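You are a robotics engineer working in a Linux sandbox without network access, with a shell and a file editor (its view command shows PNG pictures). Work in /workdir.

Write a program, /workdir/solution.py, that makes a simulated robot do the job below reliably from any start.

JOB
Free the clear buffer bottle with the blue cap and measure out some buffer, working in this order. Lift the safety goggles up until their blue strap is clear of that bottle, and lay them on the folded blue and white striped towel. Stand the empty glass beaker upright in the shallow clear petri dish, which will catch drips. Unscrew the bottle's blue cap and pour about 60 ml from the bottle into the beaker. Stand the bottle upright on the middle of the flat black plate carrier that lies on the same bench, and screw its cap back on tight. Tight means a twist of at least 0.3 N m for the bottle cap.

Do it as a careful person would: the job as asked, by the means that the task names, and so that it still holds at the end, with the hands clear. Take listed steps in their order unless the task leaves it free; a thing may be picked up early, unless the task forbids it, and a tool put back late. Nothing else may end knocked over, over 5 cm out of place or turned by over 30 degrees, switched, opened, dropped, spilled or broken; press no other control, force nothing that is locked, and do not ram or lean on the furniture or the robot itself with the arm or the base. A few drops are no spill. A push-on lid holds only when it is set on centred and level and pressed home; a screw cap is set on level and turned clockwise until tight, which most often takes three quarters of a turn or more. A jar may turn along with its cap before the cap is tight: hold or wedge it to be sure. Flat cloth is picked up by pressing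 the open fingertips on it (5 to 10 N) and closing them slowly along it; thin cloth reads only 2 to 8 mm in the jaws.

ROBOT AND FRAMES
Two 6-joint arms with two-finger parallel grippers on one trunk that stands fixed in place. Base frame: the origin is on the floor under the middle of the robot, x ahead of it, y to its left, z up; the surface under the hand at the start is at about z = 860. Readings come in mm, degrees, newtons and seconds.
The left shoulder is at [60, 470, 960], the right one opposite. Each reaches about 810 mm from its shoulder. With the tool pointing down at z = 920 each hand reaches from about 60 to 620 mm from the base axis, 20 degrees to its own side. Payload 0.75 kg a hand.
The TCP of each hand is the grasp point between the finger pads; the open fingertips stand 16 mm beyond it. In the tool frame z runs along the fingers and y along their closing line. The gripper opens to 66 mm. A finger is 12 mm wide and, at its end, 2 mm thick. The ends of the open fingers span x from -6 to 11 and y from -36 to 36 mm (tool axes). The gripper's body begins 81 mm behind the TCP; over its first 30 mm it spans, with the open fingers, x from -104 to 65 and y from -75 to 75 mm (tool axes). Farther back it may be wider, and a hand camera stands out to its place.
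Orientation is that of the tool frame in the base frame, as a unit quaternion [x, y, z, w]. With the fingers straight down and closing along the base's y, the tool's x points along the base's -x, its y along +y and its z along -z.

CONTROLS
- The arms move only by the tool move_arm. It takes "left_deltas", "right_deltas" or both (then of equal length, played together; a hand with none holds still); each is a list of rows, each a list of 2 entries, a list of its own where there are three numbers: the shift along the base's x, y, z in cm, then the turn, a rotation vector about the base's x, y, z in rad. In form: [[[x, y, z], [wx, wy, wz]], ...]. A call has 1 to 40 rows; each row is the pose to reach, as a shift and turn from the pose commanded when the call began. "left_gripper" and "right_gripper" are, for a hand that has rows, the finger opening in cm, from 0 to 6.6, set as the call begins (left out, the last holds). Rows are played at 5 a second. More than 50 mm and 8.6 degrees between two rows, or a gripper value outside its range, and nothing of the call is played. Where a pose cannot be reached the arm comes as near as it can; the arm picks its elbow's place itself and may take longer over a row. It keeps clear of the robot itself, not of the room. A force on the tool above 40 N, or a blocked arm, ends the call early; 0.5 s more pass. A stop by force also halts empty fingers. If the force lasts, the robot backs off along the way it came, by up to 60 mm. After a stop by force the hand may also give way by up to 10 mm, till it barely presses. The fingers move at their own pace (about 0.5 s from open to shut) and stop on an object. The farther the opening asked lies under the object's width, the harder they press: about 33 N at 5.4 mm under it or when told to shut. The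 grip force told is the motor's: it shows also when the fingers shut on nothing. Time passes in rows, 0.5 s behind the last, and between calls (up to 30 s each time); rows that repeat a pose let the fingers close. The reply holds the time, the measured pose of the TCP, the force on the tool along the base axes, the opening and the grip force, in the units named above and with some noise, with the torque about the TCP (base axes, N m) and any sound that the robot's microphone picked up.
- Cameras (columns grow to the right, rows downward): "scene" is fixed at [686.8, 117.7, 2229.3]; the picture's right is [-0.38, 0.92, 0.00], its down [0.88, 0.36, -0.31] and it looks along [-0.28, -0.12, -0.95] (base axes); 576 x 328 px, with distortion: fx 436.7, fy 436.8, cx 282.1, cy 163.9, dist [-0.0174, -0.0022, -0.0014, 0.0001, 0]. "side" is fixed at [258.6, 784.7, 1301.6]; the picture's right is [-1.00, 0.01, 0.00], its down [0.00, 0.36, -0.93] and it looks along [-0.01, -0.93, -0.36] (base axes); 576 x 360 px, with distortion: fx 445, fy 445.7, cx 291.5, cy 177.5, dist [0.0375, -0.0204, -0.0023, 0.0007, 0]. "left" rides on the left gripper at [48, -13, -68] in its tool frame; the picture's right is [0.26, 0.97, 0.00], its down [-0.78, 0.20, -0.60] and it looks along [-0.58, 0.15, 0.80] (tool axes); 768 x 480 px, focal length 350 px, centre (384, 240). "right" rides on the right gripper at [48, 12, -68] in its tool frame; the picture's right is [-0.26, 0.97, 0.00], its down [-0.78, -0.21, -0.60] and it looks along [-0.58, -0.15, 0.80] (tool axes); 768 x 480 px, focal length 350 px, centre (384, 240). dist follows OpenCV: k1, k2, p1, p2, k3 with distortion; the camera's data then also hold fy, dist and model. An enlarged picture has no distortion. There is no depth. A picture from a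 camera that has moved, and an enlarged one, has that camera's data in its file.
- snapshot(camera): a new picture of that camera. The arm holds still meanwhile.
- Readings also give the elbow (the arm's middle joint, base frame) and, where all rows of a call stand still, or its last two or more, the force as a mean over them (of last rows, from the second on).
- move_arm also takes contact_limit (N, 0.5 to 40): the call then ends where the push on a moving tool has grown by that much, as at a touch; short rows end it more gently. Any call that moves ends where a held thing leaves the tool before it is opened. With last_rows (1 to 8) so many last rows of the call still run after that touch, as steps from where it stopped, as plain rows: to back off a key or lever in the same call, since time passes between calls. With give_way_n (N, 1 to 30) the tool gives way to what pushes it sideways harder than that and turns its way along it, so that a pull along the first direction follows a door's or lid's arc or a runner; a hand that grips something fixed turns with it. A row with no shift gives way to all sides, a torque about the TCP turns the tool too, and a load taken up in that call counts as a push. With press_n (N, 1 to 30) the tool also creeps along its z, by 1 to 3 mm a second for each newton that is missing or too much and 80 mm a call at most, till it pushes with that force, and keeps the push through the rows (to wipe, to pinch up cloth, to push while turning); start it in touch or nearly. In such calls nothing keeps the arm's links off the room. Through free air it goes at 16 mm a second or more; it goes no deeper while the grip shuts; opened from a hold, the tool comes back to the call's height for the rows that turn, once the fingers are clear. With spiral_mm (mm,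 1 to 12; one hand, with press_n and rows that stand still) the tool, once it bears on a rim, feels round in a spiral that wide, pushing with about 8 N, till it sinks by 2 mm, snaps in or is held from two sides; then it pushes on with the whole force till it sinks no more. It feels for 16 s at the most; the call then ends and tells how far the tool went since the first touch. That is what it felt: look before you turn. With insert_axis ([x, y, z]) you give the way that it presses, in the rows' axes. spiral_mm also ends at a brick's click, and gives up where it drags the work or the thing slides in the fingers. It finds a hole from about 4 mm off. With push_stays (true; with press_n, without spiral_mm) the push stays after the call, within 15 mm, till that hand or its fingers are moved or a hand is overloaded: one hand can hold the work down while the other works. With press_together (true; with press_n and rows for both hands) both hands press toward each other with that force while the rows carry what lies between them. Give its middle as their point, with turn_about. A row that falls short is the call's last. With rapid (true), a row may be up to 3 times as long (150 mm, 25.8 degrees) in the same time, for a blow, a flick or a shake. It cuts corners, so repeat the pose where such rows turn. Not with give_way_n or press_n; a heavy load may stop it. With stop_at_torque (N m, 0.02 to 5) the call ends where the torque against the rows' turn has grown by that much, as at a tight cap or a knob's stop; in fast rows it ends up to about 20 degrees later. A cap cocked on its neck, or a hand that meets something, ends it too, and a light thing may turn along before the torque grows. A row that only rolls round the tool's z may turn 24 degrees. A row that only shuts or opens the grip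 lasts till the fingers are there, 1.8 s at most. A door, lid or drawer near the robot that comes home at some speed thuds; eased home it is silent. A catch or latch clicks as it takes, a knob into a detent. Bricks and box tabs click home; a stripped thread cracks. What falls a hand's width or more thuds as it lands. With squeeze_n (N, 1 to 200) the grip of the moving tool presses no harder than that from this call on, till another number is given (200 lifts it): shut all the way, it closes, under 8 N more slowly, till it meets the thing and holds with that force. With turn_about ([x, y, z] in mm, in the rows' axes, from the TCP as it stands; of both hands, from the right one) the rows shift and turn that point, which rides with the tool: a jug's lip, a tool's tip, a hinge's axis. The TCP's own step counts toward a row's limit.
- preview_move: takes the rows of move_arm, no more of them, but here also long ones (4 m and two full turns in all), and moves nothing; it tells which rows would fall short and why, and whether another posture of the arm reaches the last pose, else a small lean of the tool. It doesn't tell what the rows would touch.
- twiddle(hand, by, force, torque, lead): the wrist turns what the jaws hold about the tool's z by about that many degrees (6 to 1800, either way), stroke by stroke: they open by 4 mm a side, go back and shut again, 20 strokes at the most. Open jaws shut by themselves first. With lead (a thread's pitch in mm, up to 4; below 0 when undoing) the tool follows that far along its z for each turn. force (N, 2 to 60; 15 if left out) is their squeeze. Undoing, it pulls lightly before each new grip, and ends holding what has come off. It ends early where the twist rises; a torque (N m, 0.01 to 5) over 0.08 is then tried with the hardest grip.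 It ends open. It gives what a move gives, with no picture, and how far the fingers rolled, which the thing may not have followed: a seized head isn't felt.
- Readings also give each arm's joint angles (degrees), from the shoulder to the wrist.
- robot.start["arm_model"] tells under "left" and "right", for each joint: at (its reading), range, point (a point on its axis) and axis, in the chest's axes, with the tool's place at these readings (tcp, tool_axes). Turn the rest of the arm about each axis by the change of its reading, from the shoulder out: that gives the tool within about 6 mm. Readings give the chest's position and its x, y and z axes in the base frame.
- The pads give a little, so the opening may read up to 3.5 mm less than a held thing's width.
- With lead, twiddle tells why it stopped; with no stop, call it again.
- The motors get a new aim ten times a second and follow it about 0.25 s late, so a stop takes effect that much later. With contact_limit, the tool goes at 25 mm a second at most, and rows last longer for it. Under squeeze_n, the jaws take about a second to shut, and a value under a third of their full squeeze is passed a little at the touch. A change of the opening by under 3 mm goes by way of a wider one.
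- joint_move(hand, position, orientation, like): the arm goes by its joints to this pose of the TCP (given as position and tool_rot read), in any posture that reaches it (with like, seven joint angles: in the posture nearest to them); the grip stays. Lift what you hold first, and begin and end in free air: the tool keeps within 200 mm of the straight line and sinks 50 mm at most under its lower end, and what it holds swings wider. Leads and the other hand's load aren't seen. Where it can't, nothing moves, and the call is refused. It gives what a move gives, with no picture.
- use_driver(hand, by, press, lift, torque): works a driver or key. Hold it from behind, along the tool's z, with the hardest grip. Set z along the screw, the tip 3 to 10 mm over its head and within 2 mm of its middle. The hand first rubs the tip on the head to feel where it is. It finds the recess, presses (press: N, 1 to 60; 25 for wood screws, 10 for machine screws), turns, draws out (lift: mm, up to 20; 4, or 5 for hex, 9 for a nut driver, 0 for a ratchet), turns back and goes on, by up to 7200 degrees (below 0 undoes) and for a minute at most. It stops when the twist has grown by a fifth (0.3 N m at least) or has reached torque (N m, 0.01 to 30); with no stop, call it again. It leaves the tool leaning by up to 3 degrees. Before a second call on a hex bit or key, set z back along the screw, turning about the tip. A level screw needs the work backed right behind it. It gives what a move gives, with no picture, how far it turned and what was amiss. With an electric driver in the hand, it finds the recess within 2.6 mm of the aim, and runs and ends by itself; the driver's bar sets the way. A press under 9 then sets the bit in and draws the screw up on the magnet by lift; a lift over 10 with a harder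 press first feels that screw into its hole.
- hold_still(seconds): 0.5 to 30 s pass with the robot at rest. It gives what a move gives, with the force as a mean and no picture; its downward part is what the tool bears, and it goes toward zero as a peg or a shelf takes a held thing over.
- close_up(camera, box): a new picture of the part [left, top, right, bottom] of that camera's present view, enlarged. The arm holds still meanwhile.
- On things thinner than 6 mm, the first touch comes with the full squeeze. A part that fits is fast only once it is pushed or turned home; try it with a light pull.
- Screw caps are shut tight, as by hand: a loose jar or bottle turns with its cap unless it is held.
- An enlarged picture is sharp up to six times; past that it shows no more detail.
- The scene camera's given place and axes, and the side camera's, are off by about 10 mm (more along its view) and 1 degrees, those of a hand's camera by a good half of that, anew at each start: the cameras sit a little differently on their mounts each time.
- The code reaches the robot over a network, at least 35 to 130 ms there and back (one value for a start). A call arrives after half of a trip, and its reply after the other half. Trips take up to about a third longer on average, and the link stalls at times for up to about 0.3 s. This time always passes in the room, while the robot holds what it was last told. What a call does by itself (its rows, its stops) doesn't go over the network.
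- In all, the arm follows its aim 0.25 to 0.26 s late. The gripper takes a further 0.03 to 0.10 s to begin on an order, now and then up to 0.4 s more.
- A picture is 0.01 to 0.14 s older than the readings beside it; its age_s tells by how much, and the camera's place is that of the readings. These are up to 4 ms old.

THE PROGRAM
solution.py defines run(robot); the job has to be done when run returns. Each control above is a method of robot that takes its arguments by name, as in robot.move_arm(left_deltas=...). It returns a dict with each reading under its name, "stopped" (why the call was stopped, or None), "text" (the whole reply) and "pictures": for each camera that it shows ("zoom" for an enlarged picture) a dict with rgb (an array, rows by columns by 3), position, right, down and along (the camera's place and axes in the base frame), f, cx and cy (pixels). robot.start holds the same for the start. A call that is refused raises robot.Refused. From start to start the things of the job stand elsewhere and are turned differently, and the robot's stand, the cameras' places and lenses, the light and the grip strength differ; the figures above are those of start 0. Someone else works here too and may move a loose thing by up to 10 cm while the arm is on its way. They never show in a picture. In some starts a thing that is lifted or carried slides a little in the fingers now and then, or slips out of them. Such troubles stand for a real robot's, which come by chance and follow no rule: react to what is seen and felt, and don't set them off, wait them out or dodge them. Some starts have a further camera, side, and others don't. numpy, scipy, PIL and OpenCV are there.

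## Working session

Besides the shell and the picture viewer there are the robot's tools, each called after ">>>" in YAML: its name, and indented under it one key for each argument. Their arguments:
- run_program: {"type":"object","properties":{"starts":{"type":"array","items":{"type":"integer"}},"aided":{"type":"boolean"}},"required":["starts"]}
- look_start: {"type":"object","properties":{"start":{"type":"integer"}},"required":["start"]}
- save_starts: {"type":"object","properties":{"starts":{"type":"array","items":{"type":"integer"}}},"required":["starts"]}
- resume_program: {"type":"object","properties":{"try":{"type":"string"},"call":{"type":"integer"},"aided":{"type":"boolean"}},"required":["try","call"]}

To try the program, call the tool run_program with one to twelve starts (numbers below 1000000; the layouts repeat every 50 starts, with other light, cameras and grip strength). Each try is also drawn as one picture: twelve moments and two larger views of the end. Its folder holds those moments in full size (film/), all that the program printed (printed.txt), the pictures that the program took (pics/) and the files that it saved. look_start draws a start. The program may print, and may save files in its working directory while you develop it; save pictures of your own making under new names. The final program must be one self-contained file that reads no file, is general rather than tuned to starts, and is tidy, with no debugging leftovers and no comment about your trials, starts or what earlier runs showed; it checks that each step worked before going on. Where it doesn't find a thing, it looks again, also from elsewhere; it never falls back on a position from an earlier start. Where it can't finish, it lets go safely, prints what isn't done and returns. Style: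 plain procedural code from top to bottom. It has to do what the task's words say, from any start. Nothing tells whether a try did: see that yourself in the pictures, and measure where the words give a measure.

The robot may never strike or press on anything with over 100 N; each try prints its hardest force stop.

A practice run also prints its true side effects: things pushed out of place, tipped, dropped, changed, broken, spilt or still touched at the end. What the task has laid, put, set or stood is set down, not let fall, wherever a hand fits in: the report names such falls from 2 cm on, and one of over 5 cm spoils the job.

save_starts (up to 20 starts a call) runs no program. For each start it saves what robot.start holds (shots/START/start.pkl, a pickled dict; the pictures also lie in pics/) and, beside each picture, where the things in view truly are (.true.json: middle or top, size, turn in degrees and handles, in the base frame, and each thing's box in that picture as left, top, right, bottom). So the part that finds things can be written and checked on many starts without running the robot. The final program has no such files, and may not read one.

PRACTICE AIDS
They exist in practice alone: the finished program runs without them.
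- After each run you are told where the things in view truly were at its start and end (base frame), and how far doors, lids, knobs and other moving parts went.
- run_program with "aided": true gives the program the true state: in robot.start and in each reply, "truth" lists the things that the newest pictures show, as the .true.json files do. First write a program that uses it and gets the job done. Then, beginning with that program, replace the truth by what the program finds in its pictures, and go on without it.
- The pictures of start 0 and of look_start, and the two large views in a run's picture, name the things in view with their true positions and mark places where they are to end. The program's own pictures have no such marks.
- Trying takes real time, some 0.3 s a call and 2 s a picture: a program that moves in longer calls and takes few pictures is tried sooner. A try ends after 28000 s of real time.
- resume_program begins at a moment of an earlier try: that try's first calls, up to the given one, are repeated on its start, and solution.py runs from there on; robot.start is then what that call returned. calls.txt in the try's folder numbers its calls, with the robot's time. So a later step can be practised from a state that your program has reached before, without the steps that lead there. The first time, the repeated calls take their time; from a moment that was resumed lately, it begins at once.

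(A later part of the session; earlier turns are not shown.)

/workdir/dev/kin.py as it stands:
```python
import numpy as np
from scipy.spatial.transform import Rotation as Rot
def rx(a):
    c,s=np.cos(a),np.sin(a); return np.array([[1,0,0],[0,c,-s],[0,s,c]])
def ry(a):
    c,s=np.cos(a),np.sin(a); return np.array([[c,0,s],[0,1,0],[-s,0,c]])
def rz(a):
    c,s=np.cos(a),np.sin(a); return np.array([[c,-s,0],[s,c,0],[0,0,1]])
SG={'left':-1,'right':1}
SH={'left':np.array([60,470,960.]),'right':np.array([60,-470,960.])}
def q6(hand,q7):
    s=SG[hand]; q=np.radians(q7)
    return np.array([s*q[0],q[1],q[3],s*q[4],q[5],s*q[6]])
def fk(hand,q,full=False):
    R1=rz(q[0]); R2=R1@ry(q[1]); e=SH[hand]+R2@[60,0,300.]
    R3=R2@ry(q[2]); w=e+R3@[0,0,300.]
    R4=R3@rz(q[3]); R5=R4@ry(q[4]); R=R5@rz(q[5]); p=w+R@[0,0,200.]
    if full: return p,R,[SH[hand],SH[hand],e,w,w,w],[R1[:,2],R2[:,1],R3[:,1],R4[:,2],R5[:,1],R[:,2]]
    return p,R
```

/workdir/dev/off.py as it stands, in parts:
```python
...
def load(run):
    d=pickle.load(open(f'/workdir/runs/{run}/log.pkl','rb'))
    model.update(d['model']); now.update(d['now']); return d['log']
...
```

View /workdir/start0/pics/000_scene.png

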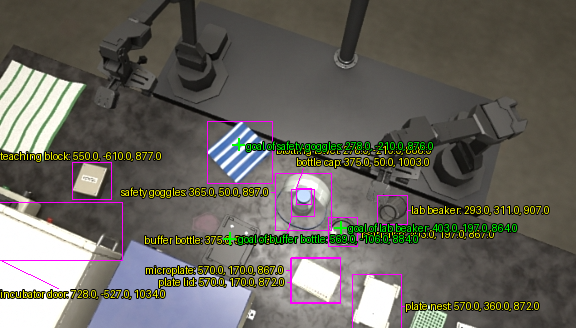

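View /workdir/start0/pics/000_side.png

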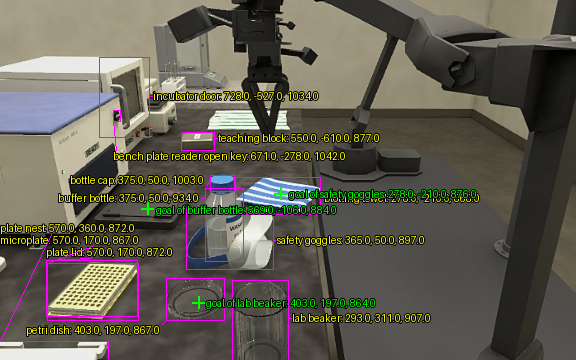

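```bash
cd /workdir; cat dev/chk0.py dev/lay.py dev/reach.py; python3 dev/lay.py; python3 -c "
import json;d=json.load(open('shots/0/pics/'+[f for f in __import__('os').listdir('shots/0/pics') if 'scene' in f and 'true' in f][0]))
for t in (d if isinstance(d,list) else d['things']): print(t)"
```

```text
from dev.off import *
def things(s):
    out={}
    for c in('side','scene'):
        for t in json.load(open(f'/workdir/shots/{s}/pics/000_{c}.true.json'))['things']: out[t['name']+('' if 'centre' in t else ' top')]=t
    return out
def circle(c,r,n=60): a=np.linspace(0,2*np.pi,n); return np.asarray(c,float)+r*np.stack([np.cos(a),np.sin(a),0*a],1)
if __name__=='__main__':
  for s in(2,5,22):
    V=dict(load(f'006_start{s}'))['views']; T=things(s); c=np.array(T['bottle cap']['centre']); ims=[]
    print(s,{k:np.degrees(v).round(2) for k,v in joint_offset.items()},mount['scene'][0],np.degrees(rotvec(mount['scene'][1])))
    for v in V:
        fix(v); p=project(v,c)
        if 30<p[0]<v['rgb'].shape[1]-30 and 30<p[1]<v['rgb'].shape[0]-30:
            w=facing(v,c,50,200); im=bgr(w); draw(im,w,circle(c+[0,0,8],21)); cv2.putText(im,v['camera'],(2,12),0,.5,(0,255,255)); ims.append(im)
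    montage(ims,f'pics/c{s}.png',9)
  cv2.imwrite('pics/m.png',np.vstack([cv2.imread(f'pics/c{s}.png') for s in(2,5,22)]))
from dev.chk0 import *
for s in range(40):
    T=things(s)
    if s==0:
        for k,v in T.items(): print(k,{a:b for a,b in v.items() if a not in('box','name')})
    def g(n):
        t=T.get(n) or T.get(n+' top')
        if not t: return '%16s'%'-'
        c=t.get('centre') or t.get('top') or t.get('middle'); return '%4d %4d %4d |'%(c[0],c[1],t.get('yaw',0))
    c=T['bench carrier top']; c=np.array(c.get('top') or c.get('middle'))
    print('%2d'%s,*[g(n) for n in('buffer bottle','safety goggles','blotting towel','lab beaker','petri dish','bench carrier','microplate','plate nest','bench plate reader open key')],int(length((c-SHOULDER['left'])[:2])),int(length((c-SHOULDER['right'])[:2])))
import sys; sys.path.insert(0,'dev')
import json,glob,numpy as np
from kin import *
for s in range(40):
    T={}
    for f in glob.glob(f'shots/{s}/pics/*.true.json'):
        for t in json.load(open(f))['things']:
            if 'centre' in t or t['name']=='bench carrier': T[t['name']]=np.array(t.get('centre',t.get('top')))
    d=lambda n,h:int(np.linalg.norm((T[n]-SH[h])[:2])) if n in T else 0
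    print(s,*['%s %d/%d'%(n[-6:],d(n,'left'),d(n,'right')) for n in['buffer bottle','lab beaker','petri dish','bench carrier','blotting towel']], 'readerx',T.get('bench plate reader open key'))
safety goggles {'centre': [365.0, 50.0, 897.0], 'size': [164.0, 159.0, 76.0], 'yaw': -90.0, 'tilt': 1, 'foot_top_z': [859.0, 936.0]}
blotting towel top {'top': [278.0, -210.0, 876.0], 'size': [150.0, 156.0], 'yaw': 66.0}
lab beaker {'centre': [293.0, 311.0, 907.0], 'size': [75.0, 71.0, 95.0], 'yaw': 79.0, 'tilt': 0, 'foot_top_z': [860.0, 955.0]}
petri dish top {'top': [403.0, 197.0, 864.0], 'size': [61.0, 61.0], 'yaw': 78.0}
buffer bottle {'centre': [375.0, 50.0, 934.0], 'size': [66.0, 66.0, 148.0], 'yaw': -90.0, 'tilt': 0, 'foot_top_z': [860.0, 1008.0]}
bench carrier top {'top': [569.0, -106.0, 884.0], 'size': [89.0, 131.0], 'yaw': -94.0}
bottle cap {'centre': [375.0, 50.0, 1003.0], 'size': [42.0, 42.0, 16.0], 'yaw': -90.0, 'tilt': 0, 'foot_top_z': [995.0, 1011.0]}
petri dish {'centre': [403.0, 197.0, 867.0], 'size': [88.0, 88.0, 14.0], 'yaw': 78.0, 'tilt': 0, 'foot_top_z': [860.0, 874.0]}
blotting towel {'centre': [278.0, -210.0, 868.0], 'size': [158.0, 164.0, 17.0], 'yaw': 66.0, 'tilt': 0, 'foot_top_z': [860.0, 877.0]}
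teaching block {'centre': [550.0, -610.0, 877.0], 'size': [86.0, 100.0, 34.0], 'yaw': -82.0, 'tilt': 0, 'foot_top_z': [860.0, 894.0]}
plate lid {'centre': [570.0, 170.0, 872.0], 'size': [86.0, 128.0, 9.0], 'yaw': -6.0, 'tilt': 0, 'foot_top_z': [867.0, 876.0]}
microplate {'centre': [570.0, 170.0, 867.0], 'size': [86.0, 128.0, 14.0], 'yaw': -6.0, 'tilt': 0, 'foot_top_z': [860.0, 874.0]}
plate nest {'centre': [570.0, 360.0, 872.0], 'size': [104.0, 146.0, 24.0], 'yaw': -90.0, 'tilt': 0, 'foot_top_z': [860.0, 884.0]}
bench plate reader open key {'centre': [671.0, -278.0, 1042.0], 'handles': [[668.0, -278.0, 1042.0]], 'moves': 'slides', 'axis': [1.0, 0.0, 0.0], 'now': -0.0, 'shut_open': [0.0, 3.0]}
incubator door {'centre': [728.0, -527.0, 1034.0], 'handles': [[688.0, -395.0, 1035.0]], 'moves': 'turns', 'axis': [0.0, 0.0, 1.0], 'pivot': [720.0, -680.0, 860.0], 'now': 0.0, 'shut_open': [0.0, 115.0]}
 0  375   50  -90 |  365   50  -90 |  278 -210   66 |  293  311   79 |  403  197   78 |  569 -106  -94 |  570  170   -6 |  570  360  -90 |  671 -278    0 | 768 625
 1  375  100  -90 |  365  100  -90 |  309 -239 -144 |  286  252  100 |  423  307  -27 |  586   -4  -87 |  570  220   -6 |                -                - 708 702
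 2  375   50  -90 |  365   50  -90 |  285 -250 -109 |  292  248 -101 |  429  298   71 |  555  -46  -68 |  570  170   -6 |  570  360  -90 |  671 -278    0 | 715 651
 3  425  100  -90 |  415  100  -90 |  331 -142  -63 |  336  398   91 |  465  401  111 |  575  -98 -157 |  620  220   -6 |  620  410  -90 |                - 766 635
 4  475   50  -90 |  465   50  -90 |  422 -187  -13 |  401  260 -168 |  533  255   11 |  628 -216 -109 |                -                -                - 890 622
 5  375   50  -90 |  365   50  -90 |  343 -152   87 |  263  245  165 |  384  271  120 |  597 -204    3 |  570  170   -6 |  570  360  -90 |                - 861 599
 6  375   50  -90 |  365   50  -90 |  282 -201  -76 |  323  333   80 |  407  211   55 |  582  -52  122 |  570  170   -6 |  570  360  -90 |  671 -278    0 | 738 668
 7  375   50  -90 |  365   50  -90 |  273 -268   20 |  303  319 -168 |  457  217 -170 |  512 -244  153 |  570  170   -6 |  570  360  -90 |                - 845 505
 8  375   50  -90 |  365   50  -90 |  333 -191  -12 |  343  349   89 |  446  233   89 |  570 -138   90 |  570  170   -6 |  570  360  -90 |  671 -278    0 | 793 608
 9  425    0  -90 |  415    0  -90 |  375 -200  -90 |  324  280 -136 |  477  162   45 |  553 -239   -3 |  620  120   -6 |  620  310  -90 |                - 863 544
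10  375  -50  -90 |  365  -50  -90 |  299 -309  -92 |  296  232   20 |  414  167  168 |  572 -246  111 |  570   70   -6 |  570  260  -90 |                - 880 558
11  375   50  -90 |  365   50  -90 |  273 -197  108 |  240  218  -49 |  404  237  151 |  567  -35  -89 |  570  170   -6 |  570  360  -90 |  671 -278    0 | 715 668
12  375  -50  -90 |  365  -50  -90 |  318 -363  162 |  397  233   11 |  447  107  -12 |  527 -115    8 |  570   70   -6 |  570  260  -90 |                - 748 586
13  425   50  -90 |  415   50  -90 |  333 -186  145 |  311  289   98 |  461  241 -103 |  597 -203  -66 |  620  170   -6 |                -                - 860 599
14  375    0  -90 |  365    0  -90 |  302 -199  -12 |  248  211   -8 |  384  286  -80 |  530 -221   57 |  570  120   -6 |                -                - 835 531
15  425    0  -90 |  415    0  -90 |  340 -245 -163 |  345  154   59 |  435  300  -98 |  590 -176 -164 |                -                -                - 835 606
16  375   50  -90 |  365   50  -90 |  318 -215  -54 |  236  312 -111 |  432  335   86 |  522 -247   10 |  570  170   -6 |  570  360  -90 |  671 -278    0 | 852 513
17  375    0  -90 |  365    0  -90 |  287 -191    9 |  259  258  166 |  408  209    7 |  563 -108  -65 |  570  120   -6 |                -                - 766 619
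18  375   50  -90 |  365   50  -90 |  281 -234   96 |  329  368  140 |  418  245   14 |  539 -132  104 |  570  170   -6 |  570  360  -90 |                - 769 586
19  375   50  -90 |  365   50  -90 |  323 -230    2 |  282  295  141 |  410  216  -95 |  535 -173 -147 |  570  170   -6 |                -  671 -278    0 | 799 560
20  425   50  -90 |  415   50  -90 |  366 -236 -174 |  400  357   81 |  443  209 -130 |  616 -125 -123 |  620  170   -6 |                -                - 814 654
21  425    0  -90 |  415    0  -90 |  338 -222 -157 |  313  203 -155 |  466  233   36 |  571 -264  102 |                -                -                - 894 550
22  425 -100  -90 |  415 -100  -90 |  366 -398   55 |  343  169   93 |  485  106   -3 |  595 -315  151 |                -                -                - 949 557
23  375   50  -90 |  365   50  -90 |  264 -213  174 |  282  317  -71 |  426  291  180 |  578  -49   79 |  570  170   -6 |  570  360  -90 |  671 -278    0 | 733 667
24  375   50  -90 |  365   50  -90 |  282 -234  159 |  269  278   79 |  421  289   24 |  504 -145 -173 |  570  170   -6 |  570  360  -90 |  671 -278    0 | 758 550
25  375   50  -90 |  365   50  -90 |  268 -263  -89 |  276  284   -6 |  430  290 -174 |  571 -228  -51 |  570  170   -6 |  570  360  -90 |  671 -278    0 | 865 565
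26  425 -100  -90 |  415 -100  -90 |  327 -295 -101 |  326  121  -48 |  433  203  -90 |  610 -209 -130 |                -                -                - 873 608
27  375  100  -90 |  365  100  -90 |  322 -241 -162 |  299  345   60 |  422  357  -74 |  555 -161  143 |  570  220   -6 |                -                - 801 583
28  475  -50  -90 |  465  -50  -90 |  402 -336  -63 |  384  196   21 |  522  148  -44 |  640 -276  109 |                -                -                - 944 611
29  375  100  -90 |  365  100  -90 |  295  -85   88 |  322  380 -108 |  447  277  115 |  550 -178  129 |  570  220   -6 |                -                - 812 570
30  425    0  -90 |  415    0  -90 |  314 -297  179 |  280  214  180 |  470  286  -25 |  628  -75  -67 |                -                -                - 787 691
31  375    0  -90 |  365    0  -90 |  288 -245  -31 |  305  218   95 |  444  160   33 |  550 -191  104 |  570  120   -6 |  570  310  -90 |                - 822 563
32  375   50  -90 |  365   50  -90 |  306 -267 -149 |  277  241  137 |  399  258   67 |  535  -99   17 |  570  170   -6 |  570  360  -90 |  671 -278    0 | 741 602
33  375   50  -90 |  365   50  -90 |  282 -188  -54 |  370  315  122 |  421  206  -90 |  564 -118  -81 |  570  170   -6 |  570  360  -90 |  671 -278    0 | 774 614
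34  375   50  -90 |  365   50  -90 |  344 -229  -33 |  256  246  -50 |  447  208 -157 |  571  -17 -147 |  570  170   -6 |  570  360  -90 |  671 -278    0 | 705 682
35  475  -50  -90 |  465  -50  -90 |  404 -312 -140 |  388   94   -5 |  511  107   31 |  653 -260 -129 |                -                -                - 940 629
36  425  100  -90 |  415  100  -90 |  390 -105   92 |  326  297   22 |  477  345   -3 |  599 -155  -19 |                -                -                - 825 624
37  375  -50  -90 |  365  -50  -90 |  299 -285    3 |  254  224  -77 |  411  125  127 |  562 -310   -1 |  570   70   -6 |  570  260  -90 |  671 -378    0 | 927 526
38  375  100  -90 |  365  100  -90 |  327 -160  111 |  229  365  100 |  329  248    1 |  569  -69  -69 |  570  220   -6 |  570  410  -90 |                - 741 647
39  375    0  -90 |  365    0  -90 |  275 -263  -16 |  239  316  149 |  405  272  179 |  529 -138 -180 |  570  120   -6 |  570  310  -90 |  671 -328    0 | 767 574
{'name': 'safety goggles', 'centre': [365.0, 50.0, 897.0], 'size': [164.0, 159.0, 76.0], 'yaw': -90.0, 'tilt': 1, 'foot_top_z': [859.0, 936.0], 'box': [275, 173, 331, 230]}
{'name': 'blotting towel', 'top': [278.0, -210.0, 876.0], 'size': [150.0, 156.0], 'yaw': 66.0}
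{'name': 'lab beaker', 'centre': [293.0, 311.0, 907.0], 'size': [75.0, 71.0, 95.0], 'yaw': 79.0, 'tilt': 0, 'foot_top_z': [860.0, 955.0], 'box': [377, 195, 407, 224]}
{'name': 'petri dish', 'top': [403.0, 197.0, 864.0], 'size': [61.0, 61.0], 'yaw': 78.0}
{'name': 'buffer bottle', 'centre': [375.0, 50.0, 934.0], 'size': [66.0, 66.0, 148.0], 'yaw': -90.0, 'tilt': 0, 'foot_top_z': [860.0, 1008.0], 'box': [291, 189, 314, 216]}
{'name': 'bench carrier', 'top': [569.0, -106.0, 884.0], 'size': [89.0, 131.0], 'yaw': -94.0}
{'name': 'bottle cap', 'centre': [375.0, 50.0, 1003.0], 'size': [42.0, 42.0, 16.0], 'yaw': -90.0, 'tilt': 0, 'foot_top_z': [995.0, 1011.0], 'box': [296, 188, 311, 204]}
{'name': 'petri dish', 'centre': [403.0, 197.0, 867.0], 'size': [88.0, 88.0, 14.0], 'yaw': 78.0, 'tilt': 0, 'foot_top_z': [860.0, 874.0], 'box': [328, 217, 357, 246]}
{'name': 'blotting towel', 'centre': [278.0, -210.0, 868.0], 'size': [158.0, 164.0, 17.0], 'yaw': 66.0, 'tilt': 0, 'foot_top_z': [860.0, 877.0], 'box': [207, 121, 272, 183]}
{'name': 'teaching block', 'centre': [550.0, -610.0, 877.0], 'size': [86.0, 100.0, 34.0], 'yaw': -82.0, 'tilt': 0, 'foot_top_z': [860.0, 894.0], 'box': [72, 162, 111, 199]}
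{'name': 'plate lid', 'centre': [570.0, 170.0, 872.0], 'size': [86.0, 128.0, 9.0], 'yaw': -6.0, 'tilt': 0, 'foot_top_z': [867.0, 876.0], 'box': [291, 257, 340, 302]}
{'name': 'microplate', 'centre': [570.0, 170.0, 867.0], 'size': [86.0, 128.0, 14.0], 'yaw': -6.0, 'tilt': 0, 'foot_top_z': [860.0, 874.0], 'box': [290, 258, 340, 303]}
{'name': 'plate nest', 'centre': [570.0, 360.0, 872.0], 'size': [104.0, 146.0, 24.0], 'yaw': -90.0, 'tilt': 0, 'foot_top_z': [860.0, 884.0], 'box': [352, 274, 401, 333]}
{'name': 'bench plate reader open key', 'centre': [671.0, -278.0, 1042.0], 'handles': [[668.0, -278.0, 1042.0]], 'moves': 'slides', 'axis': [1.0, 0.0, 0.0], 'now': -0.0, 'shut_open': [0.0, 3.0]}
{'name': 'incubator door', 'centre': [728.0, -527.0, 1034.0], 'handles': [[688.0, -395.0, 1035.0]], 'moves': 'turns', 'axis': [0.0, 0.0, 1.0], 'pivot': [720.0, -680.0, 860.0], 'now': 0.0, 'shut_open': [0.0, 115.0], 'box': [-6, 202, 122, 260]}
```

```bash
cd /workdir; for i in 9 10 11 12 13 15; do echo "=== exp$i"; cat dev/exp$i.py; done | cut -c1-260; ls runs/01[4-9]* | head -60
```

```text
=== exp9
def run(robot):
    restore(robot,'012_start2'); fixside(robot)
    g='right'; h='left'
    grip(h,66,rows=4); DEBUG(rel())
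    b=np.array(truth(now['last'],'buffer bottle')['centre']); c=np.array(truth(now['last'],'bottle cap')['centre'])
    Q=pose_of(g); Q=(Q[0]+at(b-c,8),tool(60,0,-160)); DEBUG(fine(g,Q),rel(),np.degrees(joints(g)))
    for k in range(2):
        c=np.array(truth(now['last'],'bottle cap')['centre']); Q=(pose_of(g)[0]+at(b-c,-8),Q[1]); slide(g,Q,step=3); DEBUG(err(g,Q),st(g),rel())
    for k in range(6):
        c=np.array(truth(now['last'],'bottle cap')['centre']); Q=(pose_of(g)[0]+at(b-c,-5),Q[1]); slide(g,Q,step=3); DEBUG(err(g,Q),st(g),rel())
    peek('side',[300,-50,1010],50,'buffer bottle','bottle cap')
    Q=(pose_of(g)[0],Q[1]); a=0
    for d in[30,60,60,60,20]+[8]*10:
        a+=d; T=turned(Q,Q[0],-UP*np.radians(a)); T=(at(T[0],pose_of(g)[0][2]-d/90),T[1])
        slide(g,T,turn=7); DEBUG(a,err(g,T),st(g),rel())
    peek('side',[300,-50,1010],50,'buffer bottle','bottle cap')
    save()
=== exp10
def run(robot):
    restore(robot,'013_start2'); fixside(robot)
    g='right'; h='left'
    grip(g,56); Q=pose_of(g); slide(g,shifted(Q,50*UP)); jgo(g,(np.array([280,-200,1100.]),tool(50,0)),[50,0,90,0,90,0]); DEBUG(rel())
    P=pose_of(h); b=np.array(truth(now['last'],'buffer bottle')['centre'])
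    slide(h,shifted(P,70*UP),step=8); DEBUG(rel()); slide(h,shifted(P,90*UP-90*level(-65))); DEBUG(rel())
    jgo(h,(np.array([300,400,1160.]),tool(0,0)),[0,0,90,0,90,0])
    c=np.array(truth(now['last'],'bottle cap')['centre'])
    Q=(at(c,1012),tool(60,0,-60)); jgo(g,shifted(Q,50*UP)); fine(g,shifted(Q,30*UP)); DEBUG(fine(g,Q,step=5))
    grip(g,0,rows=6); DEBUG(err(g,Q),st(g),rel())
    for n in(10,15,20,25,30):
        r=call('move_arm',right_deltas=[[[0,0,0],[0,0,0]]]*15+[[[0,0,0],[0,0,-np.radians(2*k+2)]] for k in range(8)],press_n=n,insert_axis=[0,0,-1],push_stays=True)
        DEBUG(n,err(g,Q),st(g),rel())
    DEBUG(r['text'])
    save()
=== exp11
def run(robot):
    restore(robot,'006_start22'); fixside(robot)
    g='right'; jgo('left',(np.array([230,400,1200.]),tool(-20,0))); call('snapshot',camera='side')
    c=np.array([425,-100,1003.]); top=np.array([595,-315,884.])
    hd=heading(c-SHOULDER[g]); R=tool(hd,45); Q=(c-R@[3,0,8],R)
    grip(g,60,rows=2); jgo(g,shifted(Q,60*UP-40*R[:,2]),[0,0,90,0,90,0]); fine(g,shifted(Q,-40*R[:,2]),n=1); DEBUG(fine(g,Q,step=6,n=1))
    grip(g,0,rows=6); DEBUG(st(g),rel())
    slide(g,shifted(Q,110*UP),step=12)
    hd=heading(top-SHOULDER[g]); R=tool(hd,45); Q=(at(top,1027)-R@[3,0,8],R)
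    jgo(g,shifted(Q,85*UP)); fine(g,shifted(Q,15*UP),n=1); DEBUG(fine(g,shifted(Q,-4*UP),step=4,n=0),rel())
    grip(g,60); slide(g,shifted(Q,40*UP)); call('snapshot',camera='right'); c=np.array(truth(now['last'],'bottle cap')['centre']); DEBUG(rel())
    R=tool(hd,14); Q=(c-R@[2,0,10],R); slide(g,shifted(Q,25*UP-10*level(hd))); DEBUG(fine(g,Q,step=5,n=1),np.degrees(joints(g)))
    grip(g,0,rows=6); DEBUG(err(g,Q),st(g),rel()); peek('side',at(c,960),100); call('snapshot',camera='right')
    Q=pose_of(g); a=0; K=np.array([130,180,450,45,120,20.])
    for n in(0,0,5,10,15,20,25,28):
        for d in(0,8,8):
            a+=d; T=turned(Q,c,-UP*np.radians(a*(1))); q=nearest_posture(g,T,joints(g))
            push=jac(g,q).T@[0,0,-n,0,0,0]/K
            path=joint_line(g,joints(g),q,5,2); bias0=globals().setdefault('bias0',aim[g]-joints(g)-lead[g])
            aim0=aim[g].copy(); tgt=q+bias0+push+np.clip(12*(q-joints(g)),-FRICTION,FRICTION)*0
            ps=[forward(g,aim0+(tgt-aim0)*(k+1)/6) for k in range(6)]; o=forward(g,aim0)
            r=call('move_arm',right_deltas=[[((p[0]-o[0])/10).tolist(),rotvec(p[1]@o[1].T).tolist()] for p in ps]); aim[g]=tgt
            DEBUG(n,a,err(g,T),np.degrees(aim[g]-joints(g)-bias0),st(g)[3:],rel())
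            if r['stopped']: return
    save()
=== exp12
def run(robot):
    restore(robot,'012_start2'); fixside(robot)
    g='right'; h='left'
    slide(g,shifted(pose_of(g),25*UP)); jgo(g,(np.array([300,-400,1160.]),tool(20,0,-160)))
    b=np.array(truth(now['last'],'buffer bottle')['centre']); B=(at(b,860),rot_z(np.radians(-65))); hold=compose(inverse(B),pose_of(h)); DEBUG(hold,rel())
    K=np.array([293,249,955.])
    def pose(hd,s,tilt,up):
        R=rot(level(hd)*np.radians(-s*tilt))@rot_z(np.radians(hd)); side=level(hd+90*s)
        lip=K-15*side+up*UP
        return compose((lip-R@[0,s*18.5,148],R),hold)
    def way(hd,s):
        P=[shifted(pose_of(h),40*UP)]; R0=pose(hd,s,0,95)
        P+=[(at(P[0][0],R0[0][2]),P[0][1]),R0]+[pose(hd,s,t,np.interp(t,[0,60,70],[95,32,25])) for t in range(5,90,5)]
        ps=[]; a=pose_of(h)
        for p in P: ps+=between(a,p,20,4); a=p
        return track(h,ps,joints(h))
    best=[]
    for hd in range(-130,60,10):
        for s in(1,-1):
            w=way(hd,s)
            if w: best.append((min(min(joint_room(h,q),abs(np.degrees(q[4]))) for q in w),hd,s))
    DEBUG(sorted(best)[::-1][:6]); _,hd,s=max(best)
    R0=pose(hd,s,0,95); slide(h,(at(pose_of(h)[0],R0[0][2]),pose_of(h)[1])); slide(h,R0); DEBUG(err(h,R0),np.degrees(joints(h)))
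    peek('side',K,130,'buffer bottle','lab beaker')
    for t in(20,40,55,60,64,67,70,72,74,76,78,80):
        P=pose(hd,s,t,np.interp(t,[0,60,70],[95,32,25])); slide(h,P,turn=2); r=call('hold_still',seconds=3)
        DEBUG(t,err(h,P),st(h),[x for x in r['truth'] if x['name'] in('buffer bottle','lab beaker')],[l for l in r['text'].split('\n') if not l.startswith(('left','right','chest','time'))])
        if t>=60: peek('side',K,90)
    keep('hand',snapshot(h)); peek('scene',K,90)
    for t in(60,30,0): slide(h,pose(hd,s,t,np.interp(t,[0,60,70],[95,32,25])))
    peek('side',K,130,'buffer bottle','lab beaker')
    save()
=== exp13
def jmove(hand,q):
    m=q-model[hand,'offset']; p,R=as_told(hand,m); t=now.get('time',0); t0=_time.time()
    r=call('joint_move',hand=hand,position=p.tolist(),orientation=Rotation.from_matrix(R).as_quat().tolist(),like=np.insert(np.degrees(m*motor_signs(hand)),2,0).tolist())
    DEBUG('jm',round(now['time']-t,1),round(_time.time()-t0,1),np.degrees(q).round(),np.degrees(joints(hand)-q).round(2),[l for l in r['text'].split('\n') if not l.startswith(('left','right','chest','time'))])
    aim[hand]=m; lead[hand]=np.zeros(6)
def run(robot):
    begin(robot); keep('start',robot.start)
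    h='left'
    for p,a,b,c in [((300,400,1160),0,0,0),((400,100,1100),-40,80,0),((420,50,1100),-80,80,0),((300,400,1160),0,0,150),((300,400,1160),0,0,-150),((500,-50,1100),-50,80,0),((450,200,1100),-30,30,180),((150,650,1160),60,0,0)]:
        P=(np.array(p,float),tool(a,b,c)); q=nearest_posture(h,P,np.radians([0,0,90,0,0,0]))
        try: jmove(h,q)
        except robot.Refused as e: DEBUG('refused',e)
        call('move_arm',left_deltas=[[[0,0,0],[0,0,0]]]*3); DEBUG('  after',np.degrees(joints(h)-q).round(2),err(h,P))
        slide(h,shifted(P,20*UP),step=5); DEBUG('  up',err(h,shifted(P,20*UP)))
    DEBUG(robot.preview_move(left_deltas=[[[30,-50,-10],[0,0,0]],[[0,-10,-25],[0,0,0]],[[15,-110,0],[0,0,0]]]))
=== exp15
def car():
    call('snapshot',camera='scene'); t=truth(now['last'],'bench carrier'); return t['top'],t['yaw']
def run(robot):
    restore(robot,'020_start22'); fixside(robot)
    g='right'; top=np.array([598,-320,884.])
    hd=heading(top-SHOULDER[g])+10; R=tool(hd,45); tip=top-30*level(hd); Q=(tip-R@[8,0,16],R)
    grip(g,66,rows=2); jgo(g,shifted(Q,200*UP),[0,0,90,0,90,0]); DEBUG(fine(g,shifted(Q,30*UP),n=0),np.degrees(joints(g))); DEBUG(fine(g,shifted(Q,12*UP),n=0,step=5)); DEBUG(fine(g,shifted(Q,0*UP),n=0,step=3),st(g),car())
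    def press(d,n,N):
        a=pose_of(g); rows=[[(np.array(d)*k/n/10).tolist(),[0,0,0]] for k in range(1,n+1)]
        r=call('move_arm',right_deltas=rows,press_n=N,insert_axis=[0,0,-1]); DEBUG(d,N,err(g,a),err(g,Q)[2],st(g),car(),[l for l in r['text'].split('\n') if not l.startswith(('left','right','chest','time'))])
    press([0,0,0],8,5); press([0,40,0],10,5); press([0,40,0],10,5); press([0,40,0],10,10); peek('side',top+[0,120,0],130); press([30,0,0],10,10); press([-30,0,0],10,10); press([0,-120,0],24,10)
    forget_aim(g); slide(g,shifted(pose_of(g),40*UP),step=6); DEBUG(car())
    save()
runs/014_start2:
calls.txt
debug.txt
film
film.png
log.pkl
pics
printed.txt
solution.py

runs/015_start22:
calls.txt
debug.txt
film
film.png
pics
printed.txt
solution.py

runs/016_start22:
calls.txt
film
film.png
pics
printed.txt
solution.py

runs/017_start22:
calls.txt
debug.txt
film
film.png
pics
printed.txt
solution.py

runs/018_start2:
calls.txt
debug.txt
film
film.png
log.pkl
pics
printed.txt
solution.py

runs/019_start2:
calls.txt
debug.txt
film
film.png
pics
printed.txt
solution.py
```

```bash
cd /workdir; cat runs/015_start22/debug.txt runs/017_start22/debug.txt | cut -c1-250; echo; cat runs/014_start2/debug.txt | cut -c1-250; cat runs/018_start2/debug.txt | cut -c1-420
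```

```text
[69]   peek 1 []
[84] [ 0.8 -1.5 -1.8  0.1  0.1 -0. ] [-1.2  0.2  0.8  0.3  0.1 -0.2]
[86] ('gap', 41.3, 33.0, 'F', [1.6, 2.4, -0.9], 'T', [-0.02, -0.02, -0.02]) cap-b [-3.  3. 69.] 0 tilt 3 3 b [420.0, -95.0, 936.0] -90
[95] [-0.6 -1.7  5.5  0.3 -0.6 -0.5] cap-b [ 0.  5. 70.] 0 tilt 4 4 b [593.0, -312.0, 959.0] -119
[98] cap-b [ 0.  0. 69.] 0 tilt 0 0 b [594.0, -317.0, 958.0] -119
[103] [-0.1 -1.  14.6  0.  -1.7  0.1] [ 1.2 -3.4 14.5  0.2 -2.  -0.3] [15.77 31.07 48.05 -0.31 85.04 -0.29]
[105] [ 0.9 -7.7 14.5  0.1 -1.6 -0.8] ('gap', 38.3, 32.4, 'F', [-18.7, -8.2, 11.3], 'T', [-0.38, -0.39, -0.01]) cap-b [ 2.  1. 70.] 0 tilt 2 1 b [595.0, -315.0, 958.0] -119
[105]   peek 1 []
[107] 0 0 [-0.1  0.4  0.2  0.1 -0.2  0. ] [-0.06  0.06 -0.18 -0.1   0.26  0.06] ('F', [17.7, 1.8, 25.9], 'T', [-0.46, 0.38, -0.03]) cap-b [ 2.  1. 70.] 0 tilt 2 1 b [595.0, -315.0, 958.0] -119
[109] 0 8 [-0.8  3.7  0.3  0.2 -0.1  0.6] [-0.27 -0.04 -0.12 -0.28  0.23  0.31] ('F', [3.3, -1.5, 17.8], 'T', [-0.02, 0.05, 0.08]) cap-b [ 1.  1. 70.] 0 tilt 1 1 b [594.0, -312.0, 958.0] -127
[111] 0 16 [-2.   6.2 -0.1  0.4 -0.1  0.8] [-0.48  0.23 -0.58 -0.51  0.5   0.21] ('F', [0.1, -1.9, 15.1], 'T', [0.13, -0.19, 0.16]) cap-b [ 0.  0. 70.] 0 tilt 0 0 b [593.0, -309.0, 958.0] -134
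[113] 0 16 [-2.1  6.3 -0.1  0.4 -0.1  0.7] [-0.58  0.23 -0.58 -0.41  0.5   0.01] ('F', [-1.5, -3.2, 13.0], 'T', [0.09, -0.11, 0.1]) cap-b [ 0.  0. 69.] 359 tilt 0 0 b [593.0, -309.0, 958.0] -134
[115] 0 24 [-2.   6.1 -0.1  0.6  0.   1.1] [-0.43  0.08 -0.19 -0.7   0.28  0.61] ('F', [-4.1, -3.2, 11.5], 'T', [0.0, 0.02, 0.22]) cap-b [ 0.  0. 69.] 0 tilt 0 0 b [592.0, -309.0, 958.0] -142
[116] 0 32 [-1.7  5.4 -0.1  0.6  0.1  1.2] [-0.32  0.12 -0.27 -0.82  0.36  0.72] ('F', [-10.1, -5.5, 9.3], 'T', [0.04, -0.16, 0.26]) cap-b [ 0.  0. 69.] 0 tilt 0 0 b [591.0, -310.0, 958.0] -150
[118] 5 32 [-1.9  5.7 -0.2  0.4  0.   0.8] [-0.42  0.99 -0.16 -0.32  0.46  0.32] ('F', [-4.9, -3.5, 17.5], 'T', [-0.15, 0.25, 0.02]) cap-b [ 0.  0. 69.] 0 tilt 0 0 b [591.0, -310.0, 958.0] -150
[120] 5 40 [-2.4  5.2 -0.2  0.6  0.2  1.4] [-0.28  1.35 -0.59 -0.59  0.7   0.82] ('F', [-16.3, -8.4, 11.0], 'T', [0.13, -0.2, 0.27]) cap-b [ 0.  0. 69.] 359 tilt 0 0 b [589.0, -310.0, 958.0] -157
[122] 5 48 [-2.1  5.9 -0.2  0.7  0.3  1.6] [-0.23  1.07 -0.09 -0.75  0.25  1.14] ('F', [-24.6, -10.9, 7.0], 'T', [0.18, -0.25, 0.29]) cap-b [ 0.  0. 69.] 0 tilt 0 0 b [588.0, -309.0, 958.0] -165
[124] STOP move_arm stopped in row 6 (right hand): the force on the tool passed its limit at 40 N (the readings are from after the stop); the commanded pose is now the measured one
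[124] 10 48 [-2.   5.2  1.9  0.4 -0.   0.9] [-0.33  1.94  0.51 -0.08  0.13  0.54] ('F', [-11.6, -4.5, -5.0], 'T', [0.13, -0.24, 0.05]) cap-b [ 1.  1. 69.] 0 tilt 1 1 b [590.0, -308.0, 959.0] -166

[283] cap-b [ 1.  2. 69.] 47 tilt 1 1 b [294.0, -46.0, 935.0] -165
[286] cap-b [ 0.  0. 70.] 47 tilt 0 0 b [295.0, -46.0, 934.0] -164
[288] cap-b [ 0.  0. 70.] 47 tilt 0 0 b [295.0, -46.0, 934.0] -164
[303] [ 0.4 -0.7  1.2 -0.1 -0.2  0.1] [-1.5  0.  -0.7  0.1  0.3  0.1] [ 0.7 -0.5  2.7  0.2 -0.1 -0.1] [-0.5 -1.1 -1.2 -0.2 -0.1 -0.1] [-0.2  0.2  2.2  0.2 -0.1 -0.1]
[305] [ 0.2 -0.1  2.5  0.2 -0.1 -0.2] ('gap', 39.8, 33.1, 'F', [-7.3, -13.5, -0.8], 'T', [0.28, -0.17, -0.02]) cap-b [ 1.  0. 69.] 47 tilt 1 1 b [296.0, -45.0, 935.0] -164
[310] 10 [  0.5   0.3   1.7   2.2  -1.  -15.1] ('gap', 39.8, 33.1, 'F', [4.7, 8.2, 21.5], 'T', [-0.76, 0.8, 0.21]) cap-b [ 0.  0. 70.] 47 tilt 0 1 b [298.0, -44.0, 934.0] -179
[315] 15 [  0.4   0.1   1.3   2.6  -1.7 -31. ] ('gap', 39.9, 33.4, 'F', [4.1, 6.0, 23.6], 'T', [-0.63, 0.92, 0.24]) cap-b [ 0.  1. 70.] 46 tilt 0 1 b [298.0, -45.0, 934.0] 166
[320] 20 [ -1.    1.2   1.1   3.8  -2.4 -47.1] ('gap', 40.2, 32.7, 'F', [-1.6, -2.4, 23.4], 'T', [-0.26, 0.79, 0.27]) cap-b [ 0.  0. 70.] 45 tilt 0 0 b [297.0, -43.0, 934.0] 151
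[323] STOP move_arm stopped in row 10 (right hand): the force on the tool passed its limit at 40 N (the readings are from after the stop); the commanded pose is now the measured one
[323] 25 [ -1.1   1.2   1.1   4.3  -2.6 -47.5] ('gap', 40.2, 33.2, 'F', [-3.6, -6.5, -0.5], 'T', [0.37, -0.21, -0.02]) cap-b [ 0.  0. 70.] 45 tilt 0 0 b [297.0, -43.0, 934.0] 151
[326] STOP move_arm stopped in row 11 (right hand): the force on the tool passed its limit at 40 N (the readings are from after the stop); the commanded pose is now the measured one
[326] 30 [ -0.5   4.6   1.3   9.2  -2.5 -47.2] ('gap', 40.4, 33.1, 'F', [-7.3, -15.1, -2.8], 'T', [0.47, -0.19, 0.01]) cap-b [ 0.  2. 69.] 45 tilt 2 2 b [297.0, -41.0, 935.0] 151
[326] time: 325.6
left_position: [346.1, 69.8, 1043.0]
left_tool_rot: [0.369, 0.764, -0.254, 0.465]
left_force: [-1.1, 3.0, -2.7]
left_torque: [-0.25, -0.17, -0.04]
left_finger_gap: 66.0
left_finger_force: 0.0
left_joint angles: [54.5, -3.1, 0.0, 119.2, -8.0, 0.0, 10.8]
left_elbow: [86.8, 431.4, 1262.7]
right_position: [294.2, -37.5, 1013.9]
right_tool_rot: [-0.555, 0.827, 0.042, 0.083]
right_force: [-7.3, -15.1, -2.8]
right_torque: [0.47, -0.19, 0.01]
right_finger_gap: 40.4
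right_finger_force: 33.1
right_joint angles: [61.7, 19.2, 0.0, 73.4, -0.3, 76.7, -6.1]
right_elbow: [131.7, -333.0, 1224.8]
right joints allow a turn about the tool's z of: [180.0, -170.0]
chest position: [0.1, 0.1, 960.1]
chest axes: [[1.0, 0.0, 0.0], [0.0, 1.0, 0.0], [0.0, 0.0, 1.0]]
stops so far: 2, the hardest at 40 N
stopped in row 11 (right hand): the force on the tool passed its limit at 40 N (the readings are from after the stop); the commanded pose is now the measured one
[239] (array([19.41, -1.56, 77.29]), array([[-0.16, -0.01,  0.99],
       [ 0.  ,  1.  ,  0.01],
       [-0.99,  0.  , -0.16]])) cap-b [   4. -356.  223.] 257 tilt 0 1 b [299.0, -44.0, 934.0] -104
[239] [(22.642096153318445, 10, 1), (21.461872227671467, -90, -1), (21.42833715797668, 0, 1), (20.666864952442445, -100, -1), (17.57430938056093, 20, 1), (15.862988651076236, -110, -1)]
[246] [-3.2  0.3  0.7 -2.3  1.1  0.2] [-77.86   8.34 132.21 -95.25 -80.53  38.17]
[246]   peek 1 [('lab beaker', [287.0, 281.0, 908.0], -97.0, 0, [860.0, 955.0]), ('buffer bottle', [297.0, 214.0, 977.0], -29.0, 3, [901.0, 1053.0])]
[252] 20 [ 1.4 -3.1  1.4 -0.  -0.8 -0.4] ('gap', 57.9, 29.3, 'F', [-1.8, 1.4, 2.7], 'T', [0.18, -0.24, 0.11]) [{'name': 'lab beaker', 'centre': [312.0, 272.0, 918.0], 'size': [75.0, 71.0, 95.0], 'yaw': -99.0, 'tilt': 36, 'foot_top_z': [853.0, 983.0]}, {'name': 'buffer bottle', 'centre': [306.0, 187.0, 967.0], 'size': [66.0, 66.0, 148.0], 'yaw': -28.0, 'tilt': 21, 'foot_top_z': [882.0, 1053.0]}] []
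[259] 40 [-1.5  2.1 -3.5  0.7  0.3 -0.3] ('gap', 57.3, 28.8, 'F', [-2.2, 8.3, 1.3], 'T', [0.13, -0.25, 0.2]) [{'name': 'lab beaker', 'centre': [308.0, 256.0, 912.0], 'size': [75.0, 71.0, 95.0], 'yaw': -87.0, 'tilt': 60, 'foot_top_z': [851.0, 974.0]}, {'name': 'buffer bottle', 'centre': [304.0, 173.0, 961.0], 'size': [66.0, 66.0, 148.0], 'yaw': -22.0, 'tilt': 39, 'foot_top_z': [874.0, 1047.0]}] []
[265] 55 [ 0.8  2.6  0.5 -0.1 -0.5  0.7] ('gap', 57.3, 28.1, 'F', [-2.2, 8.3, 2.5], 'T', [0.04, 0.3, -0.11]) [{'name': 'lab beaker', 'centre': [161.0, 341.0, 874.0], 'size': [75.0, 71.0, 95.0], 'yaw': 160.0, 'tilt': 98, 'foot_top_z': [824.0, 924.0]}, {'name': 'buffer bottle', 'centre': [308.0, 164.0, 967.0], 'size': [66.0, 66.0, 148.0], 'yaw': -13.0, 'tilt': 55, 'foot_top_z': [886.0, 1047.0]}] []
[270] 60 [-1.6 -1.6 -0.2 -0.1  0.  -0.4] ('gap', 57.3, 27.7, 'F', [-1.6, 7.0, 1.3], 'T', [0.13, -0.18, 0.27]) [{'name': 'lab beaker', 'centre': [161.0, 341.0, 874.0], 'size': [75.0, 71.0, 95.0], 'yaw': 160.0, 'tilt': 98, 'foot_top_z': [824.0, 924.0]}, {'name': 'buffer bottle', 'centre': [306.0, 158.0, 968.0], 'size': [66.0, 66.0, 148.0], 'yaw': -11.0, 'tilt': 60, 'foot_top_z': [891.0, 1045.0]}] []
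[270]   peek 2 []
[274] 64 [ 0.9  2.7  0.7  0.  -0.4  0.5] ('gap', 57.3, 28.4, 'F', [-0.3, 0.6, 0.7], 'T', [0.12, 0.3, -0.08]) [{'name': 'lab beaker', 'centre': [161.0, 341.0, 874.0], 'size': [75.0, 71.0, 95.0], 'yaw': 160.0, 'tilt': 98, 'foot_top_z': [824.0, 924.0]}, {'name': 'buffer bottle', 'centre': [309.0, 161.0, 971.0], 'size': [66.0, 66.0, 148.0], 'yaw': -8.0, 'tilt': 64, 'foot_top_z': [897.0, 1045.0]}] []
[274]   peek 3 []
[279] 67 [-1.6 -1.2  2.3 -0.  -0.1 -0.5] ('gap', 57.3, 28.5, 'F', [0.8, -4.9, -10.1], 'T', [0.1, -0.17, 0.25]) [{'name': 'lab beaker', 'centre': [161.0, 341.0, 874.0], 'size': [75.0, 71.0, 95.0], 'yaw': 160.0, 'tilt': 98, 'foot_top_z': [824.0, 924.0]}, {'name': 'buffer bottle', 'centre': [306.0, 157.0, 974.0], 'size': [66.0, 66.0, 148.0], 'yaw': -6.0, 'tilt': 67, 'foot_top_z': [903.0, 1046.0]}] []
[279]   peek 4 []
[284] 70 [ 0.6  0.9 -1.6  0.1  0.1  0.3] ('gap', 57.3, 28.5, 'F', [-0.7, 5.0, 2.3], 'T', [0.08, 0.27, -0.08]) [{'name': 'lab beaker', 'centre': [161.0, 341.0, 874.0], 'size': [75.0, 71.0, 95.0], 'yaw': 160.0, 'tilt': 98, 'foot_top_z': [824.0, 924.0]}, {'name': 'buffer bottle', 'centre': [309.0, 158.0, 972.0], 'size': [66.0, 66.0, 148.0], 'yaw': -4.0, 'tilt': 70, 'foot_top_z': [904.0, 1041.0]}] []
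[284]   peek 5 []
[289] 72 [-0.8  2.2  1.6 -0.  -0.2  0.1] ('gap', 57.3, 28.5, 'F', [3.0, -9.6, -10.1], 'T', [0.08, 0.25, -0.09]) [{'name': 'lab beaker', 'centre': [161.0, 341.0, 874.0], 'size': [75.0, 71.0, 95.0], 'yaw': 160.0, 'tilt': 98, 'foot_top_z': [824.0, 924.0]}, {'name': 'buffer bottle', 'centre': [307.0, 160.0, 978.0], 'size': [66.0, 66.0, 148.0], 'yaw': -2.0, 'tilt': 72, 'foot_top_z': [912.0, 1045.0]}] []
[289]   peek 6 []
[293] 74 [-0.3 -1.2  2.3 -0.6 -0.3 -0.1] ('gap', 57.3, 28.5, 'F', [-0.6, 4.9, -6.0], 'T', [0.02, 0.03, -0.19]) [{'name': 'lab beaker', 'centre': [161.0, 341.0, 874.0], 'size': [75.0, 71.0, 95.0], 'yaw': 160.0, 'tilt': 98, 'foot_top_z': [824.0, 924.0]}, {'name': 'buffer bottle', 'centre': [308.0, 156.0, 982.0], 'size': [66.0, 66.0, 148.0], 'yaw': 0.0, 'tilt': 75, 'foot_top_z': [918.0, 1046.0]}] []
[293]   peek 7 []
[298] 76 [-0.9  3.1 -1.9  0.3  0.3  0.3] ('gap', 57.3, 28.2, 'F', [1.7, -10.8, -9.7], 'T', [0.12, 0.13, -0.07]) [{'name': 'lab beaker', 'centre': [161.0, 341.0, 874.0], 'size': [75.0, 71.0, 95.0], 'yaw': 160.0, 'tilt': 98, 'foot_top_z': [824.0, 924.0]}, {'name': 'buffer bottle', 'centre': [307.0, 160.0, 980.0], 'size': [66.0, 66.0, 148.0], 'yaw': 1.0, 'tilt': 76, 'foot_top_z': [917.0, 1044.0]}] []
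[298]   peek 8 []
[302] 78 [ 0.3 -0.2  0.7 -0.3 -0.3 -0.1] ('gap', 57.3, 28.4, 'F', [-1.9, 0.1, -11.6], 'T', [0.1, 0.28, -0.07]) [{'name': 'lab beaker', 'centre': [161.0, 341.0, 874.0], 'size': [75.0, 71.0, 95.0], 'yaw': 160.0, 'tilt': 98, 'foot_top_z': [824.0, 924.0]}, {'name': 'buffer bottle', 'centre': [308.0, 157.0, 986.0], 'size': [66.0, 66.0, 148.0], 'yaw': 2.0, 'tilt': 78, 'foot_top_z': [926.0, 1046.0]}] []
[302]   peek 9 []
[307] 80 [-1.2  1.4 -0.5  0.2 -0.   0.1] ('gap', 57.3, 28.3, 'F', [3.5, -10.0, -9.1], 'T', [0.08, 0.16, -0.28]) [{'name': 'lab beaker', 'centre': [161.0, 341.0, 874.0], 'size': [75.0, 71.0, 95.0], 'yaw': 160.0, 'tilt': 98, 'foot_top_z': [824.0, 924.0]}, {'name': 'buffer bottle', 'centre': [307.0, 159.0, 987.0], 'size': [66.0, 66.0, 148.0], 'yaw': 4.0, 'tilt': 80, 'foot_top_z': [928.0, 1046.0]}] []
[307]   peek 10 []
[307]   peek 12 []
[314]   peek 13 [('lab beaker', [161.0, 341.0, 874.0], 160.0, 98, [824.0, 924.0]), ('buffer bottle', [298.0, 214.0, 976.0], -29.0, 1, [901.0, 1051.0])]
```

```bash
cd /workdir; cat runs/021_start22/debug.txt | cut -c1-330; cat dev/exp8.py | cut -c1-240; cat dev/v5.py | head -40 | cut -c1-220
```

```text
[78] [ 0.1 -3.8  1.5 -0.2 -0.2 -0.3] [ 10.59  14.35 108.74  38.98  16.46 -48.42]
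[79] [-0.7  1.2  0.8 -0.  -0.   0.2]
[81] [-0.5  0.5  1.1 -0.  -0.2  0. ] ('gap', 66.0, 0.1, 'F', [1.9, 0.5, 6.8], 'T', [0.12, 0.27, 0.34]) ([595.0, -315.0, 884.0], 151.0)
[84] [0, 0, 0] 5 [ 2.4 -0.4  0.1  0.3 -0.7 -0.5] 1.2 ('gap', 66.1, 0.1, 'F', [-2.0, -0.4, 8.7], 'T', [0.08, 0.17, 0.24]) ([596.0, -315.0, 884.0], 151.0) []
[86] [0, 40, 0] 5 [-1.7 36.3 -0.5 -0.6 -0.2  0.3] 0.7 ('gap', 66.1, 0.0, 'F', [-11.4, -4.8, 8.1], 'T', [-0.12, 0.07, 0.14]) ([596.0, -315.0, 884.0], 151.0) []
[89] [0, 40, 0] 5 [ 1.  40.6  0.1  0.2 -0.1  0.2] 0.8 ('gap', 66.1, 0.2, 'F', [-10.7, -6.2, 8.2], 'T', [-0.26, 0.1, 0.04]) ([596.0, -315.0, 884.0], 151.0) []
[91] [0, 40, 0] 10 [ 5.8 36.3 -0.6  0.5 -1.2 -0. ] 0.2 ('gap', 66.1, 0.2, 'F', [-13.9, -12.0, 14.2], 'T', [-0.24, -0.51, -0.2]) ([598.0, -312.0, 884.0], 150.0) []
[91]   peek 1 []
[94] [30, 0, 0] 10 [27.7  9.2  0.1  0.1 -0.6  0.8] 0.2 ('gap', 66.1, 0.1, 'F', [-12.6, -4.9, 11.7], 'T', [-0.23, -0.62, -0.01]) ([614.0, -301.0, 884.0], 146.0) []
[97] [-30, 0, 0] 10 [-22.   -2.7  -0.3  -0.4  -0.9   0.3] -0.1 ('gap', 66.1, 0.0, 'F', [17.8, 7.6, 14.0], 'T', [-0.54, 0.01, 0.18]) ([604.0, -302.0, 884.0], 148.0) []
[102] [0, -120, 0] 10 [  -3.1 -101.4   -1.3   -0.7   -1.2    1.7] -1.4 ('gap', 65.1, 0.1, 'F', [11.6, 13.6, 16.2], 'T', [-0.93, -0.76, -0.12]) ([604.0, -401.0, 884.0], 149.0) []
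[104] MISS right (43.24070284939981, 5.779521535243911) [ 12.8   15.37 108.04  51.18  12.83 -62.82] 04, 0.098, 0.37]
right_force: [0.9, 2.2, -3.4]
right_torque: [-0.18, -0.34, -0.16]
right_finger_gap: 65.9
right_finger_force: 0.1
right_joint angles: [11.7, 17.7, 0.0, 110.3, 53.0, 13.3, -60.0]
right_elbow: [206.7, -441.0, 1225.9]
right joints allow a turn about the tool's z of: [230.0, -120.0]
chest position: [0.2, 0.1, 959.8]
chest axes: [[1.0, 0.0, 0.0], [0.0, 1.0, -0.0001], [0.0, 0.0001, 1.0]]
[104] ([593.0, -418.0, 884.0], 151.0)
def rel():
    b,c=truth(now['last'],'buffer bottle'),truth(now['last'],'bottle cap')
    return 'cap-b',np.array(c['centre'])-b['centre'],(c['yaw']-b['yaw'])%360,'tilt',b['tilt'],c['tilt'],'b',b['centre'],b['yaw']
def run(robot):
    restore(robot,'009_start2'); fixside(robot)
    g='right'; Q=pose_of(g); Q=(Q[0],tool(60,0,150))
    def T(a,dz=0): return shifted(turned(Q,Q[0],UP*np.radians(a)),UP*(a/90+dz))
    for a in[30,90,150,180,210,240,270,300,320]:
        slide(g,T(a,1),turn=7); DEBUG(a,err(g,T(a)),st(g),rel())
        if a>=150:
            slide(g,T(a,6),step=2); DEBUG('   pull',err(g,T(a)),st(g),rel())
            slide(g,T(a,1),step=2)
    slide(g,T(320,25),step=4); DEBUG(err(g,T(320)),st(g),rel()); peek('side',[300,-50,1010],50,'buffer bottle','bottle cap'); keep('held',snapshot(g))
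    save()
from dev.v1 import *
import time
NM={'bottle':'bottle cap','beaker':'lab beaker','dish':'petri dish','carrier':'bench carrier top','goggles':'safety goggles','towel':'blotting towel top'}
ZN={'bottle':'buffer bottle','beaker':'lab beaker','dish':'petri dish','carrier':'bench carrier top','goggles':'buffer bottle','towel':'blotting towel'}
def fs(n,V,lo,hi): return find_towel(V,lo,hi) if n=='towel' else find_shape(n,V,lo,hi)
for s in SS:
    L=dict(load(f'020_start{s}')); T=L['T']; V=L['views']
    for v in V+list(L['Z'].values()): v['clear']=cv2.erode(past_fingers(v,6).astype(np.float32),np.ones((5,5)),borderValue=0)
    S=[v for v in V if v['camera']=='scene']; out=[]
    for n in (sys.argv[1:] or NM):
        t=T[NM[n]]; c=np.array(t.get('centre') or t['top']); t0=time.time()
        a=fs(n,S,*WORKSPACE); t1=time.time()-t0
        z=fs(n,[L['Z'][ZN[n]]],c[:2]-30,c[:2]+30)
        o=f"{n} {a[0]:.2f} {(a[1]-c)[:2].round(0)} {(a[2]-t['yaw'])%360:.0f} {t1:.0f}s | Z {z[0]:.2f} {(z[1]-a[1])[:2].round(1)}"
        if n!='towel':
          for h in HANDS:
            b=fs(n,[v for v in V if v['camera']==h],c[:2]-20,c[:2]+20); o+=f" | {h[0]} {b[0]:.2f} {(b[1]-z[1])[:2].round(1)}"
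        print(s,o,flush=True)
```

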